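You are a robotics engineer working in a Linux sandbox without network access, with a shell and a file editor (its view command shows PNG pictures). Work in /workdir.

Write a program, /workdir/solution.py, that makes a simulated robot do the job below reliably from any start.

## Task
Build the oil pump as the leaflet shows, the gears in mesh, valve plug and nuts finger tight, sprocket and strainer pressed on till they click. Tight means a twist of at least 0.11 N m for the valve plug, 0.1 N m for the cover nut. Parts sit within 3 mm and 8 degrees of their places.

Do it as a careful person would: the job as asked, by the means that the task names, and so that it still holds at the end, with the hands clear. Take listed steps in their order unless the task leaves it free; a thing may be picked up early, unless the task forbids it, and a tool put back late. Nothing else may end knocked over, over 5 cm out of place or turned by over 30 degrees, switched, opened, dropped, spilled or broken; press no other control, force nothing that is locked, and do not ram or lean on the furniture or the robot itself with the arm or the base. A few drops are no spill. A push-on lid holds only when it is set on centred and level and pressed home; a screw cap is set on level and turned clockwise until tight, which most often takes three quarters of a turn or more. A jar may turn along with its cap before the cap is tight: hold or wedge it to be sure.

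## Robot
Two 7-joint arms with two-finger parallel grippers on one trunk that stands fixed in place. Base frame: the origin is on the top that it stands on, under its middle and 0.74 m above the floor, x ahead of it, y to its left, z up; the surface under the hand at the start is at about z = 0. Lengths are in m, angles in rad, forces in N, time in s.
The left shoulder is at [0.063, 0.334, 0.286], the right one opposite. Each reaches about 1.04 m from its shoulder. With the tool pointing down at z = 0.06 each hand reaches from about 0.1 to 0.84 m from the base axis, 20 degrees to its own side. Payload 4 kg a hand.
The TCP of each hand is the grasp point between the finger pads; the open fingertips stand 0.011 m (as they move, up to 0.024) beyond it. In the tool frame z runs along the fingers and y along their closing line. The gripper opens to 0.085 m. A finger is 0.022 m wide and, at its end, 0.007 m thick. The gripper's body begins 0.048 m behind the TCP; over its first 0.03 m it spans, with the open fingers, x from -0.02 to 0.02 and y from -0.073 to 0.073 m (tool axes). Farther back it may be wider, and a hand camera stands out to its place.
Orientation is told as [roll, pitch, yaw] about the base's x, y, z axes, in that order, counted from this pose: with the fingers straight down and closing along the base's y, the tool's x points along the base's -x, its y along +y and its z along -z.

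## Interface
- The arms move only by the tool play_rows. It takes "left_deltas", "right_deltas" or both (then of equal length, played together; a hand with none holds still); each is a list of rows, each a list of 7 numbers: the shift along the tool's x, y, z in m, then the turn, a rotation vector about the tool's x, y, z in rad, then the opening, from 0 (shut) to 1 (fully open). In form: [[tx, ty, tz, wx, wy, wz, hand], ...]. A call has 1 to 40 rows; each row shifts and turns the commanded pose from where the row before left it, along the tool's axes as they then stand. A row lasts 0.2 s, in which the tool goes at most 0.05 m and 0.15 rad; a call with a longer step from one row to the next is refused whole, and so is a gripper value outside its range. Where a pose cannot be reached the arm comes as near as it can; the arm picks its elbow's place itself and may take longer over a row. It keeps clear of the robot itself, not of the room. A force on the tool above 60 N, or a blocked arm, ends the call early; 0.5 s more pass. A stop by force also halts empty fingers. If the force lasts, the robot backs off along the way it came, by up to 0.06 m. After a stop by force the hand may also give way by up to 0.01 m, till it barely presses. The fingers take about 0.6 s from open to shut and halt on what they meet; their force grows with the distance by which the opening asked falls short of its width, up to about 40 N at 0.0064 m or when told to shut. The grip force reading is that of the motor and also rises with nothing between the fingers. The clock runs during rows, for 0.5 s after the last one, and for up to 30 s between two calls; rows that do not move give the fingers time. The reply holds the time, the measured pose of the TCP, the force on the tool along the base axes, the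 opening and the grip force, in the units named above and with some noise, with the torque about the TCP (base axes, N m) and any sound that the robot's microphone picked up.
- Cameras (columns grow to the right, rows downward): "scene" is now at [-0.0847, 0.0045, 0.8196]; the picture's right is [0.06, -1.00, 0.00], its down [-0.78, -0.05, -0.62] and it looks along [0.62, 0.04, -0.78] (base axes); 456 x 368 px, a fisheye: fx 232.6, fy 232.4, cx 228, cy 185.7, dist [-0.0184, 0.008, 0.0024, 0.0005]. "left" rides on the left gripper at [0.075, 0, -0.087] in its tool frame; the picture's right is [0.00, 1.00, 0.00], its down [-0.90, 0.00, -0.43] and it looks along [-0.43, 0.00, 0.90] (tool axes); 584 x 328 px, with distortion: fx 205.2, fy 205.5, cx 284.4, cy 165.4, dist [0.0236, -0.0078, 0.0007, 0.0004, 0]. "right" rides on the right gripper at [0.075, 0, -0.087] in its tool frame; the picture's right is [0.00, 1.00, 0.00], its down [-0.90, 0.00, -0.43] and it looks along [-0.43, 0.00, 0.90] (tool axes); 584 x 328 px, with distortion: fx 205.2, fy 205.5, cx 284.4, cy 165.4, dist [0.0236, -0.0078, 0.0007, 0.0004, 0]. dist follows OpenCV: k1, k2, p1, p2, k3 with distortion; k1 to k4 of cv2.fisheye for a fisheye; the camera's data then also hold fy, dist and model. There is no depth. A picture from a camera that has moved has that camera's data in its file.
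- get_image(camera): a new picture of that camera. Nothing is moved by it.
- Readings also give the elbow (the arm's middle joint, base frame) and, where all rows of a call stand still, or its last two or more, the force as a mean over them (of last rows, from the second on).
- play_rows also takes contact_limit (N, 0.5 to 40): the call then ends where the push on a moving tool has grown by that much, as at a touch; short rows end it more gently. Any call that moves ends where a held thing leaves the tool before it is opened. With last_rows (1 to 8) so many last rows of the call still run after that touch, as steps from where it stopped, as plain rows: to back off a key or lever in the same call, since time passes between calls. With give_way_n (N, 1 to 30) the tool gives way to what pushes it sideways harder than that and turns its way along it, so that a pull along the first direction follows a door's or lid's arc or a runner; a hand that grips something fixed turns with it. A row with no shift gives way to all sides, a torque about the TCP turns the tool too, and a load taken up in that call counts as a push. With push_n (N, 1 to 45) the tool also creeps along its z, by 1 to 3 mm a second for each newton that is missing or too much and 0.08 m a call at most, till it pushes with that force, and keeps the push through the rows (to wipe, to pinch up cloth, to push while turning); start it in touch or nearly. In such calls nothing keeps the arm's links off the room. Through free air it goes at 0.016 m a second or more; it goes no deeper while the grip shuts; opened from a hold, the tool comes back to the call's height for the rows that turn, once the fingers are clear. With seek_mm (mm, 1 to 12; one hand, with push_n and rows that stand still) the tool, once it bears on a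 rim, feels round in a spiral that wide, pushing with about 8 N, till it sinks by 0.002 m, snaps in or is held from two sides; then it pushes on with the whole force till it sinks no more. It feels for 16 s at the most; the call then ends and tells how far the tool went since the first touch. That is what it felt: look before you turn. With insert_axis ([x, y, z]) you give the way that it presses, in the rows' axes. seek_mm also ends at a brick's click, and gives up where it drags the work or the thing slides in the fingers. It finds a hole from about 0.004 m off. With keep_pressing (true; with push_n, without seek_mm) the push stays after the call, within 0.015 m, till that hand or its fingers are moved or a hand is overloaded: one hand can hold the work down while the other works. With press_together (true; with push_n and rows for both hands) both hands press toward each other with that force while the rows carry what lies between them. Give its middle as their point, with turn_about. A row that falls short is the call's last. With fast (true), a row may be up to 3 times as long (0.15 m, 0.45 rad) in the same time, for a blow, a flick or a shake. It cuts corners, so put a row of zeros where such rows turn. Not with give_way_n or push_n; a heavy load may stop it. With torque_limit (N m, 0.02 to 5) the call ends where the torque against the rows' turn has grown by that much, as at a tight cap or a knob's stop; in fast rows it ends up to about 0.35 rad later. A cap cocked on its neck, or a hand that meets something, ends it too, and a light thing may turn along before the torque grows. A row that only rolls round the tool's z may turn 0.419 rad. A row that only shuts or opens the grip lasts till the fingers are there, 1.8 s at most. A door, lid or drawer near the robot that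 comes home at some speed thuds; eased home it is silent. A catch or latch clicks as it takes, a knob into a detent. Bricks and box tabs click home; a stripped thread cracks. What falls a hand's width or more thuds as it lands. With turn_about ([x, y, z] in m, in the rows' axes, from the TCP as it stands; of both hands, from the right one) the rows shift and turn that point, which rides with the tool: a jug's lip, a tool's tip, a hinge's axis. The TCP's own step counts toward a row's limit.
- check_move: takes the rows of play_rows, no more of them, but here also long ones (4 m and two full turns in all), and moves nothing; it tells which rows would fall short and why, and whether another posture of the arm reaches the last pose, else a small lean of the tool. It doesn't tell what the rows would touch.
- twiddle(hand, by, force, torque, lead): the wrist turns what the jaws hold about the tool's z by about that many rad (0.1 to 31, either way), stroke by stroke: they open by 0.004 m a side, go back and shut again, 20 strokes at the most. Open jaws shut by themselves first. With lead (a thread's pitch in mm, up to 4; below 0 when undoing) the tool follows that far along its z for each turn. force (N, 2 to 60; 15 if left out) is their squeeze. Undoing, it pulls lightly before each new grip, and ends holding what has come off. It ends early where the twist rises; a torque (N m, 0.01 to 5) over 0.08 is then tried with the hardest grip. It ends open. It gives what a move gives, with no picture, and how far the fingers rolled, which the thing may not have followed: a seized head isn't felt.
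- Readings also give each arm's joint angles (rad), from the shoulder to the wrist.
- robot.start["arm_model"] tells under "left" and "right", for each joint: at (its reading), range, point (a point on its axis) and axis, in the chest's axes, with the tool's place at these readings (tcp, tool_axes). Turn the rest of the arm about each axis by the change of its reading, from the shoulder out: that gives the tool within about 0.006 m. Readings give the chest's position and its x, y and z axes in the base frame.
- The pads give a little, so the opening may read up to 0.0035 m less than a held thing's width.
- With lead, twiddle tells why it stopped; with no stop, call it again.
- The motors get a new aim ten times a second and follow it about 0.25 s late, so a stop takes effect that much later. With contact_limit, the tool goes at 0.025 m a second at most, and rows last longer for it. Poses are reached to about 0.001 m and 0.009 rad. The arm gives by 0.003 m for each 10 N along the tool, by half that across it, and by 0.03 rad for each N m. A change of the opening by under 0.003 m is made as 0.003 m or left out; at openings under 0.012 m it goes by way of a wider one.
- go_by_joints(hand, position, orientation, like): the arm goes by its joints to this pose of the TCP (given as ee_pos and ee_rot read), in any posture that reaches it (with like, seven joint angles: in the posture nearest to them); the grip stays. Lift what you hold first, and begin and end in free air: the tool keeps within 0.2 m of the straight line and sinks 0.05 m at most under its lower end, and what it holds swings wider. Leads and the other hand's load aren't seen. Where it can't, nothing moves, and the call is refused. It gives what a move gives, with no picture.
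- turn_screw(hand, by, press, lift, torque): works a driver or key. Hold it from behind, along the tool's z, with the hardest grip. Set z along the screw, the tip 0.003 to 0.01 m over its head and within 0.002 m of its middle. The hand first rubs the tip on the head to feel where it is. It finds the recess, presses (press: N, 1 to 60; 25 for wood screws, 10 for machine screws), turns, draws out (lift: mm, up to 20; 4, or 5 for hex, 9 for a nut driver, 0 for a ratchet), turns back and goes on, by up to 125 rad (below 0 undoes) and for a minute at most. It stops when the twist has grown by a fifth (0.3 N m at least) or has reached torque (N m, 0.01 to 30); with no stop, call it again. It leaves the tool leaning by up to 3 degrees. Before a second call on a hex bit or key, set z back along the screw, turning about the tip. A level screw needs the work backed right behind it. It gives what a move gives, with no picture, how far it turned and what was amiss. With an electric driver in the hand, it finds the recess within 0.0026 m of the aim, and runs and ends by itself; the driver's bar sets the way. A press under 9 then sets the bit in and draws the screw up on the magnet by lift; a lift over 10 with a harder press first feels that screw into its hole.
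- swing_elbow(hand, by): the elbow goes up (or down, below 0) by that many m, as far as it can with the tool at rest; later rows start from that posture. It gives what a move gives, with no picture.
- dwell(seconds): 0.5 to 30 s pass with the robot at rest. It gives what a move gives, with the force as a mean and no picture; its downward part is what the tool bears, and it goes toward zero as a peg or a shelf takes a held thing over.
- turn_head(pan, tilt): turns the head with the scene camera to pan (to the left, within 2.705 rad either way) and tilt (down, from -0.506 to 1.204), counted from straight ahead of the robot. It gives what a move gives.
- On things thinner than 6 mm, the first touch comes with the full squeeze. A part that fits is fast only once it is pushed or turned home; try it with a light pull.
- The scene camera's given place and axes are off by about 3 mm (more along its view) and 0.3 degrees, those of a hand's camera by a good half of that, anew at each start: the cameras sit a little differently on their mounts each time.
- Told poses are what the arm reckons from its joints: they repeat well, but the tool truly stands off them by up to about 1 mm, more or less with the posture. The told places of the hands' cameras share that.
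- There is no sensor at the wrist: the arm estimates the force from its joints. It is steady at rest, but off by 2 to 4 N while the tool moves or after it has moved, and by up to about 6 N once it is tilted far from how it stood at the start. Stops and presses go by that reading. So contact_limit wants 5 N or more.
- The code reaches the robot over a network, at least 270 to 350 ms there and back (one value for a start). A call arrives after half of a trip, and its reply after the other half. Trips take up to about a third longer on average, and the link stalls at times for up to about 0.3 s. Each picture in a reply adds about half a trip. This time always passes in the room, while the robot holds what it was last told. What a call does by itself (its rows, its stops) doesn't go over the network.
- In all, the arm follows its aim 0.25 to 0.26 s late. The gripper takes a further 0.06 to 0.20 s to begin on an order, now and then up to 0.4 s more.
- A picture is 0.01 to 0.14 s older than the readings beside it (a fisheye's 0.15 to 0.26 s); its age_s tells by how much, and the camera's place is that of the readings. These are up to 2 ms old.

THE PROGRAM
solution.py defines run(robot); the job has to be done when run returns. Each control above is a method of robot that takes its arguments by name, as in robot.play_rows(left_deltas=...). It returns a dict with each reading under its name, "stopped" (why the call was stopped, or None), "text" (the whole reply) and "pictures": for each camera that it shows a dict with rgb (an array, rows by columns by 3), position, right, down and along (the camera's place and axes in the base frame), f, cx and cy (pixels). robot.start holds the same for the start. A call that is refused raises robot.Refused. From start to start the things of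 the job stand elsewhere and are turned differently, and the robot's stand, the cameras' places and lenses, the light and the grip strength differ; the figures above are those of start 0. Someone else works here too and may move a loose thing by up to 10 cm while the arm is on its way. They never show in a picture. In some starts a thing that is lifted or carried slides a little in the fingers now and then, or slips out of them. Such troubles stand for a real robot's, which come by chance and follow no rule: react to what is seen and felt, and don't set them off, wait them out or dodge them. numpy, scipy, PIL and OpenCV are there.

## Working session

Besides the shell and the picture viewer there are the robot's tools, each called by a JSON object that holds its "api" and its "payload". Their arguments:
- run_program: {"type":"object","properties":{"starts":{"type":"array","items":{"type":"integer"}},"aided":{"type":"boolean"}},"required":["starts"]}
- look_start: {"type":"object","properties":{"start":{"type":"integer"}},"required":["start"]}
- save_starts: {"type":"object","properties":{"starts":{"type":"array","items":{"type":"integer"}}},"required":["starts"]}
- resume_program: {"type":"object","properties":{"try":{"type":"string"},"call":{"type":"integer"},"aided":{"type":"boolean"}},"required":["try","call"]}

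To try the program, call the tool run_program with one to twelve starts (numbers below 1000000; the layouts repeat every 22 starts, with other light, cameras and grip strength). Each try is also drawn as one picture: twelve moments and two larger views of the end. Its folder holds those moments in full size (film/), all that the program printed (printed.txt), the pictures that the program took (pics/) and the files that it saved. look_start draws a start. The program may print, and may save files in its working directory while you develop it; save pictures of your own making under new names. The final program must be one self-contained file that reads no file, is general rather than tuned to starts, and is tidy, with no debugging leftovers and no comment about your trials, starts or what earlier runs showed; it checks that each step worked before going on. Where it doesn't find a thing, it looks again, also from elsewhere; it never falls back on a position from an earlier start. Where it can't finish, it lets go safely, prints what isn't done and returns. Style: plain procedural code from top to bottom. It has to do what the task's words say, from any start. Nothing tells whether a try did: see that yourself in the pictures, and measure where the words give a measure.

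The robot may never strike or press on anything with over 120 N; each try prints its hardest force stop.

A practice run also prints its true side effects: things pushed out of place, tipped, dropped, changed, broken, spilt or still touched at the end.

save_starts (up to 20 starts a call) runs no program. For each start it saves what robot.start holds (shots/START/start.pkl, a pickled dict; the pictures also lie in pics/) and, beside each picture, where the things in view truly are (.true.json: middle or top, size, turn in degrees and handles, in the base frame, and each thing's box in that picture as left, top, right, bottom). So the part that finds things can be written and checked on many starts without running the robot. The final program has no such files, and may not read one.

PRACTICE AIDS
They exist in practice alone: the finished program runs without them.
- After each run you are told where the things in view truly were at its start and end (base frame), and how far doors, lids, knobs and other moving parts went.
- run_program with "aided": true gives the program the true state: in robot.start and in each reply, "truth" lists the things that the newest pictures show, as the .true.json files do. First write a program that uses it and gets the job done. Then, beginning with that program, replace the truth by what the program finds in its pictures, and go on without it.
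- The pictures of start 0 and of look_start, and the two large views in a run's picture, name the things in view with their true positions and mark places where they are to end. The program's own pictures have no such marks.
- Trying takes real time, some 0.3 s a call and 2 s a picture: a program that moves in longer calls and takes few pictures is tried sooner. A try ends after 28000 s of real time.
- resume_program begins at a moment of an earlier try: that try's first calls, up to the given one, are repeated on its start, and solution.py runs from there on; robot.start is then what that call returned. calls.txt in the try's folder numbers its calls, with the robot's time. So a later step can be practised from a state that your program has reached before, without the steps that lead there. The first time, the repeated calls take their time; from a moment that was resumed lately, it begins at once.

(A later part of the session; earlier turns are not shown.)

```bash
cd /workdir && cat src/40_motion.py src/45_look.py
```

```text
# ---------------------------------------------------------------- room to move

def points_of(others, near, radius, over=0.0):
    """Surface points of these things, within radius of a place and over a height."""
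    points = np.concatenate([carry(other['pose'], model_of(other['kind'])['hull']) for other in others])
    return np.r_[points[(np.linalg.norm(points[:, :2] - near[:2], axis=1) < radius) & (points[:, 2] > over)], [[0, 0, -1]]]


def room_to_points(tools, boxes, points):
    """For each tool pose, the gap between the gripper's boxes and the nearest of the points."""
    room = np.empty(len(tools))
    points = np.float32(points.T)
    for k, back in enumerate(np.float32(inverse(tools))):
        x, y, z = back[:3, :3] @ points + back[:3, 3:]
        close = (z < 0.045) & (np.abs(y) < 0.11) & (np.abs(x) < np.where(z < -0.06, 0.12, 0.04))
        local = np.stack([x[close], np.abs(y[close]), z[close]])
        room[k] = np.maximum(boxes[:, 0, :, None] - local, local - boxes[:, 1, :, None]).max(1).min(initial=0.02)
    return room


def room_to_bench(tools, boxes):
    """For each tool pose, the gripper's height over the mat and its gap to the walls behind and left of the mat."""
    corners = box_corners(boxes).reshape(-1, 3)
    corners = carry(tools, np.r_[corners, corners * [1, -1, 1]])
    return corners[..., 2].min(-1), (bench['high'] - 0.02 - corners[..., :2]).min((-1, -2))


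def room_at(tools, narrow, wide, points):
    """For each tool pose, the room around the gripper as it opens from narrow to wide."""
    boxes = gripper_boxes(narrow, wide)
    height, wall = room_to_bench(tools, boxes)
    room = np.minimum(4 * (height - 0.0007), wall)
    room[room > 0] = np.minimum(room[room > 0], room_to_points(tools[room > 0], boxes, points))
    return room


def link_room(hand, angles, stray=0.0):
    """The gap between an arm's links and the walls or the head's post."""
    elbow, wrist, tool = arm_at(hand, angles)
    wall = np.minimum((bench['high'] - elbow[..., :2]).min(-1) - 0.07 - stray, (bench['high'] - wrist[..., :2]).min(-1) - 0.065)
    joints = SHOULDERS[hand], elbow, wrist, spot(tool, [0, 0, -0.1])
    links = np.concatenate([np.linspace(a, b, 6) for a, b in zip(joints, joints[1:])])
    return np.minimum(wall, np.linalg.norm(links[..., :2], axis=-1).min(0) - 0.115)


def arm_spare(hand, tools, like=UNBENT):
    """Joint angles for these tool poses, and how far the arm is from its limits and from the room (below 0: no go).
    The straighter the wrist, the more the elbow strays during rows."""
    angles, spare = joints_for(hand, tools, like)
    stray = 0.016 / np.maximum(np.abs(angles[..., 5]), 0.1)
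    return angles, np.minimum(spare, 5 * link_room(hand, angles, stray))


def price(hand, tools, room):
    """What it costs an arm to work at these tool poses with so much room; endless where it can't."""
    angles, spare = arm_spare(hand, tools)
    for over, height in ((tools, 0.16), (tools @ shift(-0.045 * UP * (tools[:, 2:3, 3] < 0.08)), 0.13)):
        spare = np.minimum(spare, arm_spare(hand, shift(np.maximum(height - over[:, 2:3, 3], 0) * UP) @ over, angles)[1])
    swing = 0 if bot['parked'][hand] else np.abs(angles - reading(hand, 'joint angles')).max(-1)
    cost = 0.0015 / np.maximum(room, 1e-4) + 0.03 / np.maximum(spare, 1e-3) + 0.1 * swing + 0.05 * angles[..., 6] ** 2
    for failed in bot['failures'][hand]:
        cost += (np.linalg.norm(tools[:, :3, 3] - failed[:3, 3], axis=1) < 0.05) & (np.abs(tools - failed).max((1, 2)) < 0.3)
    return np.where((spare > 0.01) & (room > 0.0005), cost, np.inf)


# ---------------------------------------------------------------- moves

def ask(control, **arguments):
    """Calls one of the robot's controls, and notices when a held part has left the fingers."""
    bot['reply'] = getattr(bot['robot'], control)(**arguments)
    for hand, thing in bot['held'].items():
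        if thing and reading(hand, 'finger_gap') < bot['opening'][hand] * FULL_GAP + 0.001:
            bot['held'][hand] = None
            thing.update(pose=None, last=tool_of(hand)[:3, 3] * [1, 1, 0])
            raise Setback(f"the {thing['kind']} slipped out of the fingers")
    return bot['reply']


def reading(hand, name):
    return np.array(bot['reply'][f'{hand}_{name}'], float)


def tool_of(hand):
    return shift(reading(hand, 'ee_pos')) @ turned(Rotation.from_euler('xyz', reading(hand, 'ee_rot')).as_rotvec()) @ DOWNWARD


def picture(hand):
    """A view from a hand's camera, brought into the frame of the tool's readings."""
    taken = bot['robot'].get_image(camera=hand)['pictures'][hand]
    bot['bias'][hand].append(taken['position'] - (tool_of(hand) @ CAMERA)[:3, 3])
    return prepare(taken, hand, float(reading(hand, 'finger_gap')))


def commanded(hand):
    """The pose from which the next rows will count: the last one asked for, if the tool got there."""
    asked, tool = bot['asked'][hand], tool_of(hand)
    return tool if asked is None or np.abs(asked - tool)[:3, 3].max() > 0.005 or np.abs(asked - tool).max() > 0.04 else asked


def follow(hand, path, **options):
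    """Takes the tool from its commanded pose through a path of poses; tells whether it was stopped.
    An elbow that has strayed toward the wall is raised again."""
    steps = inverse(np.r_[commanded(hand)[None], path[:-1]]) @ path
    rows = np.c_[steps[:, :3, 3], turn_of(steps), np.full(len(steps), bot['opening'][hand])].tolist()
    bot['asked'][hand] = None
    stopped = bool(ask('play_rows', **{hand + '_deltas': rows}, **options)['stopped'])
    if bench['high'][1] - reading(hand, 'elbow')[1] < 0.078:
        ask('swing_elbow', hand=hand, by=0.2)
    if not stopped and 'push_n' not in options:
        bot['asked'][hand] = path[-1]
    return stopped


def stay(hand, rows, **options):
    return follow(hand, np.tile(commanded(hand), (rows, 1, 1)), **options)


def straight_path(start, goal, pace):
    step = inverse(start) @ goal
    share = np.linspace(0, 1, 2 + int(max(np.linalg.norm(step[:3, 3]), np.linalg.norm(turn_of(step)) / 4) / pace))[1:, None]
    return start @ shift(share * step[:3, 3]) @ turned(share * turn_of(step))


def glide(hand, goal, pace=0.025, **options):
    return follow(hand, straight_path(commanded(hand), goal, pace), **options)


def rise(hand, height, **options):
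    return glide(hand, shift(height * UP) @ commanded(hand), **options)


def set_gap(hand, gap):
    opening = float(np.clip(gap / FULL_GAP, 0, 1))
    if opening != bot['opening'][hand]:
        bot['opening'][hand] = opening
        stay(hand, 2)
    return float(reading(hand, 'finger_gap'))


def joint_path(start, goal):
    return np.linspace(start, goal, 2 + int(np.abs(goal - start).sum() / 0.1))


def by_joints(hand, goal, like=UNBENT, halvings=3):
    """Takes an arm to goal with its elbow up. Where the robot knows no way, it goes in two halves."""
    angles, asked = joints_for(hand, goal, like)[0], bot['asked'][hand]
    try:
        bot['asked'][hand] = None
        ask('go_by_joints', hand=hand, position=goal[:3, 3].tolist(), like=angles.tolist(),
            orientation=Rotation.from_matrix((goal @ DOWNWARD)[:3, :3]).as_euler('xyz').tolist())
    except bot['robot'].Refused:
        bot['asked'][hand] = asked
        if not halvings:
            raise
        halfway = (angles + reading(hand, 'joint angles')) / 2
        by_joints(hand, arm_at(hand, halfway)[2], halfway, halvings - 1)
        return by_joints(hand, goal, like, halvings - 1)
    if np.linalg.norm(tool_of(hand)[:3, 3] - goal[:3, 3]) > 0.015 or np.abs(tool_of(hand) - goal).max() > 0.1:
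        bot['failures'][hand].append(goal)
        raise Setback(f'the {hand} arm was stopped on its way')
    bot['asked'][hand] = bot['arrived'][hand] = goal


def lowest(hand, tool):
    """Height of the lowest point of the gripper and of what it holds."""
    gap = float(reading(hand, 'finger_gap'))
    height = room_to_bench(tool, gripper_boxes(gap, gap))[0]
    held = bot['held'][hand]
    return height if held is None else min(height, foot_of(held['kind'], tool @ held['in_hand']))


def path_room(hand, tools):
    """The least room that the gripper and what it holds have along these tool poses, over the low things."""
    boxes = gripper_boxes(0, FULL_GAP)
    radius = np.ptp(tools[:, :2, 3], axis=0).sum() / 2 + 0.4
    points = points_of(others_than(bot['held'][hand]), tools[:, :3, 3].mean(0), radius, 0.06)
    room = min(room_to_points(tools, boxes, points).min(), room_to_bench(tools, boxes)[1].min())
    return min(room, min(lowest(hand, tool) for tool in tools[::3]) - (0.08 if bot['held'][hand] else 0.065))


def route_room(hand, stops, like):
    """The least room that arm and gripper have when the joints go straight from one tool pose to the next."""
    now = reading(hand, 'joint angles')
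    angles, spare = arm_spare(hand, np.array(stops), np.array([now] + [UNBENT] * (len(stops) - 2) + [like]))
    angles[0] += now - joints_for(hand, tool_of(hand), now)[0]
    strained_lift = spare[0] < 0 and stops[0][2, 3] > tool_of(hand)[2, 3] + 0.03
    path = np.concatenate([joint_path(a, b) for a, b in zip(angles, angles[1:])])
    room = min(path_room(hand, arm_at(hand, path)[2]), link_room(hand, path).min() + 0.015, 10 * spare[1:].min())
    return room - 0.02 * strained_lift


def home_of(hand):
    """A tool pose in free air in front of the arm."""
    return shift([0.3, SIDES[hand] * 0.12, 0.33]) @ about_z(np.pi - SIDES[hand] * 0.7) @ DOWNWARD


def follow_route(hand, goal, like=UNBENT):
    """Lifts the tool and takes it by the joints to goal or straight over it, on the shortest route that has room."""
    routes = []
    for level in (0.102, 0.125, 0.16, 0.28):
        ends = [shift(max(0, level - lowest(hand, end)) * UP) @ end for end in (commanded(hand), goal)]
        routes += [ends, [ends[0], home_of(hand), ends[1]]]
    route = next((stops for stops in sorted(routes, key=len) if route_room(hand, stops, like) > 0.012), None)
    route = route or max(routes, key=lambda stops: route_room(hand, stops, like) - 0.03 * stops[0][2, 3])
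    if route[0][2, 3] > tool_of(hand)[2, 3] + 0.003:
        glide(hand, route[0])
    try:
        for stop in route[1:-1]:
            by_joints(hand, stop)
        by_joints(hand, route[-1], like)
    except bot['robot'].Refused:
        bot['failures'][hand].append(goal)
        glide(hand, bot['arrived'][hand], contact_limit=10)
        by_joints(hand, home_of(hand))
        raise Setback(f'the {hand} arm found no way') from None


def park(hand):
    """Puts an arm away, high over its own shoulder."""
    if not bot['parked'][hand]:
        goal = arm_at(hand, [0.35 if hand == 'left' else 0, 0.03, 0, 0.6, 0, 1.6, 0])[2]
        (follow_route if tool_of(hand)[2, 3] < 0.26 else by_joints)(hand, goal)
        bot['parked'][hand] = True


def travel(hand, goal, then=None):
    """Takes the tool to goal over the top of everything on the bench, in a posture from which it can go on to the
    pose then. The other arm is put away."""
    park(HANDS[hand == 'left'])
    bot['parked'][hand] = False
    like = joints_for(hand, goal if then is None else then)[0]
    swing = np.abs(joints_for(hand, goal, like)[0] - reading(hand, 'joint angles')).max()
    distance = np.linalg.norm((goal - tool_of(hand))[:2, 3])
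    if swing > 0.6 or (distance > 0.006 and path_room(hand, straight_path(tool_of(hand), goal, 0.015)) < 0.012):
        follow_route(hand, goal, like)
    if lowest(hand, goal) > 0.08:
        if np.linalg.norm((goal - tool_of(hand))[:3, 3]) > 0.003:
            glide(hand, goal)
    elif glide(hand, goal, contact_limit=10) and np.linalg.norm((goal - tool_of(hand))[:3, 3]) > 0.004:
        bot['failures'][hand].append(goal)
        raise Setback('the hand met something on its way down')


# ---------------------------------------------------------------- looking around

# Where the TCP stands off a place that is looked at, along the tool's x and y.
STANDS = ((-0.01, 0.075), (-0.01, -0.075), (-0.085, 0))


def scene_toward(pan):
    ask('turn_head', pan=float(pan), tilt=1.0)
    ask('dwell', seconds=0.5)
    return bot['robot'].get_image(camera='scene')['pictures']['scene']


def find_bench(scene):
    """Notes the corners of the bench's mat; turns the head if this picture doesn't show it."""
    corners = mat_corners(scene)
    for pan in (0, -0.5, 0.5):
        if corners is None:
            corners = mat_corners(scene_toward(pan))
    if corners is None:
        raise Stuck("the bench's mat isn't in sight")
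    bench['low'], bench['high'] = corners


def sweep_line():
    """How far ahead of the robot the hands pass to see the whole bench."""
    return max(0.3, bench['low'][0] + 0.34)


def sweep(ahead):
    """Pictures from a row of places across the bench, so far ahead of the robot."""
    views = []
    for hand in sorted(HANDS, key=bot['parked'].get):
        for offset in np.linspace(0.45, -0.03, 6):
            goal = shift([ahead, bench_middle() + SIDES[hand] * offset, 0.185]) @ about_z(SIDES[hand] * np.pi / 2) @ DOWNWARD
            if arm_spare(hand, goal)[1] > 0 and path_room(hand, goal[None]) > 0.01:
                set_gap(hand, FULL_GAP)
                travel(hand, goal)
                views.append(picture(hand))
    return views


def circle_pump(pump):
    """Pictures of the pump from each hand, turned three ways."""
    views = []
    for hand in sorted(HANDS, key=bot['parked'].get):
        way = pump['pose'][:3, 3] - SHOULDERS[hand]
        for turn in (-1.4, 0, 1.4):
            goal = shift(pump['pose'][:3, 3] + 0.145 * UP) @ about_z(np.arctan2(way[1], way[0]) + np.pi + turn) @ DOWNWARD
            if arm_spare(hand, goal)[1] > 0 and path_room(hand, goal[None]) > 0.01:
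                travel(hand, goal)
                views.append(picture(hand))
    return views


def settle_pump(pump, views):
    """Finds the pump's exact pose, trying it either way round, and with it how the hands' cameras sit."""
    hide_behind(views, others_than(pump))
    near = views_on(views, pump['pose'][:3, 3], 12)
    variants = (shift([[x, 0, 0] for x in (-0.008, 0, 0.008)])[:, None] @ about_z(every(180))).reshape(-1, 4, 4)
    for _ in range(2):
        poses, scores = fit_poses(model_of('pump'), near, pump['pose'] @ variants, (5, 4, 3, 2, 1.5, 1), 1200, FLAT)
        pump['pose'] = poses[scores.argmax()]
        for hand in HANDS:
            calibrate(hand, pump['pose'], [view for view in near if view['hand'] == hand])
        for view in views:
            mount_camera(view)
    pump['pose'] = fit_poses(model_of('pump'), near, pump['pose'][None], (2, 1.5, 1, 1), 1200, FLAT)[0][0]


def survey():
    """Finds the bench and everything on it, and how the hands' cameras sit."""
    for hand in HANDS[::-1]:
        park(hand)
    find_bench(scene_toward(np.arctan2(bench_middle(), 0.45)))
    views = sweep(sweep_line())
    find_leaflet(of_kind('leaflet')[0], views)
    pump = of_kind('pump')[0]
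    for ahead in (None, 0.22, 0.38):
        views += sweep(ahead) if ahead else []
        find(['pump'], views, bench['low'], bench['high'], enough=0.15)
        if pump['pose'] is not None:
            break
    else:
        raise Stuck("the pump's housing isn't in sight")
    views += circle_pump(pump)
    settle_pump(pump, views)
    find(SHAPES, views, bench['low'], bench['high'])


def look(place, hand=None, distance=0.095, stands=STANDS, leans=(0, 0.5, -0.5)):
    """Pictures of a place from well-spread directions, by this hand if it can take them."""
    offsets = shift([[x, y, -distance] for x, y in stands])
    turns = about_z(every(30))[:, None, None] @ about_y(np.array(leans))[:, None]
    tools = (shift(place) @ turns @ DOWNWARD @ offsets).reshape(-1, 4, 4)
    tools[:, 2, 3] += np.maximum(0.088 - room_to_bench(tools, gripper_boxes(FULL_GAP, FULL_GAP))[0], 0)
    tools = np.r_[tools, shift(0.04 * UP) @ tools]
    room = room_at(tools, 0, FULL_GAP, points_of(others_than(), place, 0.45, 0.06)) - 0.01
    rays = (tools @ CAMERA)[:, :3, 3] - place
    extra = 8 * np.linalg.norm(rays, axis=1) + 4 * (1 + tools[:, 2, 2])
    sight_lines = place + np.linspace(0.06, 1, 60)[:, None, None] * rays
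    for other in of_kind('pump', 'column'):
        model = model_of(other['kind'])
        extra += 2 * filled(model, model['core'], carry(inverse(other['pose']), sight_lines)).any(0)
    effort = {name: np.sort(price(name, tools, room) + extra)[len(tools) // 40] for name in HANDS}
    hand = min(HANDS, key=lambda name: effort[name] + 0.4 * bot['parked'][name] - 0.8 * (name == hand))
    views = []
    for _ in range(len(stands) + 3):
        costs = price(hand, tools, room) + extra
        if not bot['parked'][hand]:
            costs += 0.25 * np.abs(joints_for(hand, tools)[0] - reading(hand, 'joint angles')).max(1)
        k = costs.argmin()
        if len(views) == len(stands) or costs[k] == np.inf:
            break
        try:
            travel(hand, tools[k])
        except Setback:
            extra[np.abs(tools - tools[k]).max((1, 2)) < 0.3] = np.inf
            continue
        set_gap(hand, FULL_GAP)
        views.append(picture(hand))
        apart = np.linalg.norm(unit(rays) - unit(rays[k]), axis=1)
        extra += np.where(apart < 0.1, np.inf, 5 * np.maximum(0.6 - apart, 0))
    return views


def inspect(place, hand=None, distance=0.095, target=None):
    """Takes a close look at a place and brings the poses of the loose things around it up to date."""
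    views = look(place, hand, distance, STANDS * 2 if place[2] > 0.015 and over_housing(place[None])[0] else STANDS)
    guesses = []
    for thing in others_than():
        if not thing['fixed'] and np.linalg.norm(middle_of(thing)[:2] - place[:2]) < 0.07 + model_of(thing['kind'])['size'] / 2:
            hide_behind(views, others_than(thing))
            near = views_on(views, middle_of(thing), 3)
            if len(near) > 1 or (near and thing is target):
                guesses.append((thing, judge(thing['kind'], thing['pose'][None], near, others_than(thing))))
    for thing, guess in guesses:
        if thing is target or guess['score'] < 0.55 * min(thing['score'], 0.5):
            thing.update(pose=None, last=middle_of(thing) * [1, 1, 0])
        elif thing['kind'] in HOLDS and guess['score'] > thing['score']:
            thing.update(guess)
    reach = distance + 0.02
    find(SHAPES, views, place[:2] - reach, place[:2] + reach, [guess for thing, guess in guesses if thing['pose'] is None])
    return views


def loose(kind):
    return [thing for thing in of_kind(kind) if not thing['fixed'] and thing['pose'] is not None]


def is_doubtful(thing):
    """Whether a find fits so poorly, or has eluded the fingers so often, that it may be something else. The whole bench
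    is then searched once for a better one."""
    misses = sum(np.linalg.norm(failed[:3, 3] - middle_of(thing)) < 0.05 for hand in HANDS for failed in bot['failures'][hand])
    guess = dict(kind=thing['kind'], pose=thing['pose'], score=max(thing['score'] * 0.85 ** misses, 0.22))
    if guess['score'] > GOOD_FIT or doubts_on(guess):
        return False
    bot['doubted'].append(guess)
    views = sweep(sweep_line())
    thing['pose'] = None
    find([thing['kind']], views, bench['low'], bench['high'], [guess])
    return True


def searches(kind):
    """Looks for a missing part, a step at a time: around where it last was, on the housing if it has been carried,
    all over the bench, and close to what could hide it."""
    pump = of_kind('pump')[0]['pose']
    for thing in of_kind(kind):
        if thing['pose'] is None and thing.get('last') is not None:
            yield inspect(np.r_[np.clip(thing.pop('last')[:2], bench['low'] + 0.1, bench['high'] - 0.1), 0.0], distance=0.17)
        if thing['pose'] is None and 'in_hand' in thing:
            yield inspect(spot(pump, 0.055 * UP))
    for ahead in (sweep_line(), 0.2, bench['low'][0] + 0.48):
        yield find(SHAPES, sweep(ahead), bench['low'], bench['high'])
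    places = [spot(pump, [x, y, 0.01]) for x in (-0.08, 0.08) for y in (-0.05, 0.05)]
    places += [thing['pose'][:3, 3] + [x, y, 0] for thing in of_kind('column') for x, y in ((-0.02, 0.09), (-0.02, -0.09))]
    places += [middle_of(thing) for thing in others_than() if not thing['fixed'] and model_of(thing['kind'])['size'] > 0.1]
    for place in places:
        if lies_between(place, bench['low'], bench['high']):
            yield inspect(place)


def hunt(kind):
    """Finds a missing part. One that fits poorly even from close by is only taken if no better one turns up."""
    poor = []
    for _ in searches(kind):
        for thing in loose(kind):
            if thing['pose'] is not None and thing['score'] < 0.45 and not doubts_on(thing):
                inspect(middle_of(thing), target=thing)
        if any(trust_in(thing) > GOOD_FIT for thing in loose(kind)):
            return
        for thing in loose(kind):
            poor.append(dict(kind=kind, pose=thing['pose'], score=trust_in(thing)))
            bot['doubted'].append(poor[-1])
            thing['pose'] = None
    if not poor:
        raise Stuck(f"the {kind} can't be found")
    next(thing for thing in of_kind(kind) if thing['pose'] is None).update(max(poor, key=trust_in))
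```

```bash
cd /workdir && cat src/50_grasp.py
```

```text
# ---------------------------------------------------------------- planning grips

# Ways to hold a part (mm): the point on it between the pads, its width there, how far the fingertips reach past
# that point, the turns about the part's axis at which the pads bear, and a penalty.
HOLDS = {
    'spindle': [((0, 0, 39), 11.8, 5, every(15), 0), ((0, 0, 28), 11.8, 5, every(15), 0.5)],
    'idler gear': [((0, 0, 19), 35.8, 5, every(20, 10), 0), ((0, 0, 12), 35.8, 5, every(20, 10), 0.5)],
    'drive gear': [((0, 0, 60), 11.8, 10, every(15), 0), ((0, 0, 28), 35.8, 6, every(20, 10), 1)],
    'piston': [((0, 0, 15), 13.8, 4, every(15), 0), ((0, 0, 17.5), 13.8, 3, every(15), 0.5)],
    'spring': [((0, 0, 18), 12.6, 6, every(15), 0)],
    'plug': [((0, 0, 16), 18.5, 4.5, every(60), 0), ((0, 0, 17.5), 20, 3, every(15), 0.6), ((0, 0, 9.2), 22.5, 3, every(15), 1)],
    'gasket': [((x, 0, 1), 80, past, every(180), abs(x) / 40 + 0.4 * (6 - past))
               for x in (0, -8, 8, -16, 16) for past in (6, 4, -0.5)],
    'cover': [((x, 0, 5), 79.5, 3, every(180), abs(x) / 20) for x in (0, -12, 12)]
             + [((-AXLE, 0, 17.5), 26, 3.5, every(15), 0.8)],
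    'nut': [((0, 0, 6.5), 13, 3.5, every(60), 0), ((0, 0, 7), 14, 3, every(15), 0.6), ((0, 0, 1), 17, 3, every(15), 1)],
    'sprocket': [((0, 0, 14), 23.8, 5.5, every(15), 0), ((0, 0, 4.7), 49, 3, every(22.5), 1.5)],
    'strainer': [((0, 0, 52.5), 47.8, 7, every(10), 0), ((0, 0, 25), 17.4, 4, every(15), 1.5)],
}
PAD_SPOTS = ((3, 0), (3, 6), (3, -6), (2.5, 7.5), (2.5, -7.5))
LEADS = {'plug': 1.5, 'nut': 1.25}
SQUAT = ('idler gear', 'gasket', 'cover', 'nut', 'sprocket')
STRAINER_REST = 1.24


def grip_styles(kind, leans):
    """Tool poses in the part's frame, the cheapest first: for each hold, lean and place on the pads, one for each turn."""
    styles = []
    for point, width, past, spins, penalty in HOLDS[kind]:
        corners = [corner for corner in PAD_SPOTS if corner[0] <= past and corner != (past, 0) and kind != 'gasket']
        for lean in leans:
            for reach, across in [(past, 0)] + corners:
                grips = (shift(np.array(point) / 1000) @ about_z(spins) @ about_y(lean) @ DOWNWARD
                         @ shift([across / 1000, 0, reach / 1000 - fingertip(width / 1000)]))
                styles.append(dict(grips=grips, width=width / 1000, round=len(spins) >= 24 and not any(point[:2]),
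                                   cost=penalty + 0.1 * (past - reach) + 0.1 * abs(across) + 1.5 * abs(lean)))
    return sorted(styles, key=lambda style: style['cost'])


def pick_options(thing, style, points):
    """Tool poses for one style of grip on a thing where it lies, with the opening to come in with and the room left."""
    level = np.arctan2(thing['pose'][2, 1], thing['pose'][2, 0]) if style['round'] else 0
    tools = thing['pose'] @ about_z(level) @ style['grips']
    gaps = np.minimum(style['width'] + np.array([0.014, 0.007, 0.0045]), FULL_GAP)
    rooms = np.full((3, len(tools)), -1.0)
    steep = tools[:, 2, 2] < -0.45
    own = gripper_boxes(style['width'], gaps[0])
    if steep.any() and room_to_points(style['grips'][:1], own, model_of(thing['kind'])['hull'])[0] > -0.0008:
        for k, most in enumerate((1, 0.003, 0.0012)):
            rooms[k, steep] = np.minimum(room_at(tools[steep], style['width'], gaps[k], points), most)
    return tools, gaps[rooms.argmax(0)], rooms.max(0)


def release_room(tools, width, points):
    return room_at(shift(0.003 * UP) @ tools, width, min(width + 0.008, FULL_GAP), points)


def plan_direct(thing, goals):
    """The cheapest grip by which one arm can both take a thing and bring it to one of the goals, or None."""
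    here = points_of(others_than(thing), middle_of(thing), 0.3)
    there = points_of(others_than(thing), goals[0, :3, 3], 0.2, 0.025)
    styles = grip_styles(thing['kind'], (0, 0.2, -0.2, 0.4, -0.4, 0.6, -0.6, 0.8, -0.8))
    best = dict(cost=np.inf)
    for style in styles[:1] if thing['kind'] in LEADS else styles:
        if style['cost'] + 0.3 > best['cost']:
            break
        tools, gaps, rooms = pick_options(thing, style, here)
        if rooms.max() <= 0:
            continue
        alike = model_of(thing['kind'])['fold'] > 2
        ends = (goals @ style['grips'][0] if alike else goals[:, None] @ style['grips']).reshape(-1, 4, 4)
        end_rooms = release_room(ends, style['width'], there)
        for hand in HANDS:
            placing = price(hand, ends, end_rooms).reshape(len(goals), -1).min(0)
            costs = price(hand, tools, rooms) + placing + style['cost'] + 0.3 * bot['parked'][hand]
            k = costs.argmin()
            if costs[k] < best['cost']:
                grip = inverse(thing['pose']) @ tools[k]
                best = dict(style, cost=costs[k], hand=hand, pose=thing['pose'], grip=grip, gap=gaps[k])
    return best if best['cost'] < np.inf else None


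def free_spots(thing):
    """Places on the mat with room around them that both arms reach, the best first."""
    x, y = np.meshgrid(np.arange(bench['low'][0] + 0.1, of_kind('leaflet')[0]['pose'][0, 3] - 0.1, 0.01),
                       np.arange(bench['low'][1] + 0.1, bench['high'][1] - 0.12, 0.01))
    places = np.c_[x.ravel(), y.ravel()]
    points = points_of(others_than(thing), np.zeros(2), 2)
    room = cKDTree(points[points[:, 2] < 0.03, :2]).query(places)[0] - model_of(thing['kind'])['size'] / 2
    reach = np.array([np.linalg.norm(places - SHOULDERS[hand][:2], axis=1) for hand in HANDS])
    worth = np.minimum(room, 0.06) - 0.5 * np.maximum(0.27 - reach.min(0), 0) - 0.1 * np.maximum(reach.max(0) - 0.62, 0)
    worth -= 0.02 * np.abs(reach[0] - reach[1]) + (room < 0)
    chosen = []
    for k in np.argsort(-worth):
        if all(np.linalg.norm(places[k] - other) > 0.1 for other in chosen):
            chosen.append(places[k])
            if len(chosen) == 4:
                return np.c_[chosen, np.zeros(4)]


def raising_price(thing, poses, points):
    """What it costs to reach the top end of a part that lies in these poses, as is needed to stand it up."""
    tops = spot(poses, model_of(thing['kind'])['height'] * UP) * [1, 1, 0] + 0.03 * UP
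    tools = shift(tops) @ about_z(np.arctan2(poses[:, 1, 2], poses[:, 0, 2])) @ about_y(0.8) @ DOWNWARD
    room = room_at(tools, 0.01, 0.05, points)
    return np.minimum(np.min([price(hand, tools, room) for hand in HANDS], 0), 3)


def plan_set_down(hand, thing, in_hand, width, places, on_side):
    """The cheapest pose in which a thing held like this can be left on the mat, and its cost."""
    kind, grip = thing['kind'], inverse(in_hand)
    angles = [STRAINER_REST] if kind == 'strainer' else [np.pi / 2] if on_side else np.arange(5) * 0.25 if kind in SQUAT else [0]
    best = None, np.inf
    for angle in angles:
        tilt = angle * unit(grip[:3, 1] * [1, 1, 0])
        pose = min(turned(tilt), turned(-tilt), key=lambda option: (option @ grip)[2, 2])
        foot = foot_of(kind, pose)
        drop = max(0.0015 - room_to_bench(pose @ grip, gripper_boxes(width, min(width + 0.008, FULL_GAP)))[0] + foot, 0.0)
        penalty = 150 * drop + 3 * (angle - angles[0]) + 1 + (pose @ grip)[2, 2]
        if (pose @ grip)[2, 2] > -0.45 or drop > (0.016 if kind in SQUAT or on_side else 0.002):
            continue
        pose = shift((drop - foot) * UP - spot(pose, model_of(kind)['middle']) * [1, 1, 0]) @ pose
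        for rank, place in enumerate(places):
            if penalty + 0.15 * rank + 0.2 < best[1]:
                options, points = shift(place) @ about_z(every(20)) @ pose, points_of(others_than(thing), place, 0.3)
                costs = price(hand, options @ grip, release_room(options @ grip, width, points))
                costs += 2 * raising_price(thing, options, points) if angle > 1.1 else 0
                best = min(best, (options[costs.argmin()], costs.min() + penalty + 0.15 * rank), key=lambda option: option[1])
    return best


def plan_shift(thing, ignored=None):
    """The cheapest grip by which a thing can be moved to a free place and stood up there, or else laid down; or None."""
    here = points_of(others_than(thing, ignored), middle_of(thing), 0.3)
    places, poses, picks = free_spots(thing), [thing['pose']], []
    if thing['kind'] in TWO_FACED and abs(thing['pose'][2, 2]) < 0.5:
        poses.append(other_way_up(thing['kind'], thing['pose']))
    for pose, style in itertools.product(poses, grip_styles(thing['kind'], np.arange(-10, 11) * 0.25)):
        tools, gaps, rooms = pick_options(dict(thing, pose=pose), style, here)
        for hand in HANDS if rooms.max() > 0 else ():
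            costs = price(hand, tools, rooms) + style['cost'] + 1 + tools[:, 2, 2] + 0.3 * bot['parked'][hand]
            k = costs.argmin()
            picks.append(dict(style, cost=costs[k], hand=hand, pose=pose, grip=inverse(pose) @ tools[k], gap=gaps[k]))
    picks = sorted((pick for pick in picks if pick['cost'] < np.inf), key=lambda option: option['cost'])
    for on_side in (False, True):
        best, tried = dict(cost=np.inf), 0
        for pick in picks:
            if pick['cost'] + 0.2 < best['cost'] and tried < 8:
                cost = pick['cost'] + plan_set_down(pick['hand'], thing, inverse(pick['grip']), pick['width'], places, on_side)[1]
                best, tried = dict(pick, cost=cost) if cost < best['cost'] else best, tried + (cost < np.inf)
        if best['cost'] < np.inf:
            return best
    return None


def plan_drag(thing):
    """How a fingertip can be set on a thing's top, and the shift that draws it into the open; or None."""
    hull = carry(thing['pose'], model_of(thing['kind'])['hull'])
    top = np.r_[hull[hull[:, 2] > hull[:, 2].max() - 0.002, :2].mean(0), hull[:, 2].max()]
    points = points_of(others_than(thing), top, 0.25, top[2] - 0.02)
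    tree = cKDTree(points[points[:, 2] > hull[:, 2].min() + 0.002])
    ways = 0.022 * about_z(every(15))[:, :3, 0]
    way = max(ways, key=lambda option: sum(np.log(tree.query(hull + k * option)[0].min()) for k in (0.2, 0.4, 0.7, 1)))
    touches = [(0, x) for x in (0, 0.005, -0.005, 0.009, -0.009)]
    touches += [(side * lean, side * 0.011) for lean in (0.25, 0.5) for side in (1, -1)]
    best = dict(cost=np.inf)
    for gap in (0, 0.025, 0.045, 0.07):
        tips = np.array([about_y(lean) @ DOWNWARD @ shift([x, side * (gap / 2 + y), -fingertip(gap)])
                         for lean, x in touches for side in (1, -1) for y in (0.001, 0.005)])
        tools = (shift(top) @ about_z(every(15))[:, None] @ tips).reshape(-1, 4, 4)
        room = np.ones(len(tools))
        for share in (0, 0.5, 1):
            room[room > 0] = np.minimum(room[room > 0], room_at(shift(share * way) @ tools[room > 0], gap, gap, points))
        for hand in HANDS:
            costs = price(hand, tools, room) + 1 + tools[:, 2, 2] + 0.3 * bot['parked'][hand]
            if costs.min() < best['cost']:
                best = dict(cost=costs.min(), hand=hand, tool=tools[costs.argmin()], gap=gap, way=way)
    return best if best['cost'] < np.inf else None


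def neighbours_of(thing):
    """The loose parts close to a thing, the nearest first."""
    tree = cKDTree(carry(thing['pose'], model_of(thing['kind'])['hull']))
    others = [other for other in others_than(thing) if other['kind'] in HOLDS and not other['fixed']]
    gaps = [tree.query(carry(other['pose'], model_of(other['kind'])['hull']))[0].min() for other in others]
    return [others[k] for k in np.argsort(gaps) if gaps[k] < 0.05]


def load_on(thing):
    """A loose part that would be lifted along with a thing, or None."""
    for other in neighbours_of(thing):
        lifted = shift(np.outer(np.arange(1, 8) * 0.004, UP)) @ thing['pose']
        if middle_of(other)[2] > middle_of(thing)[2] - 0.01 and max(overlap(thing['kind'], p, [other]) for p in lifted) > 0.015:
            return other
    return None
```

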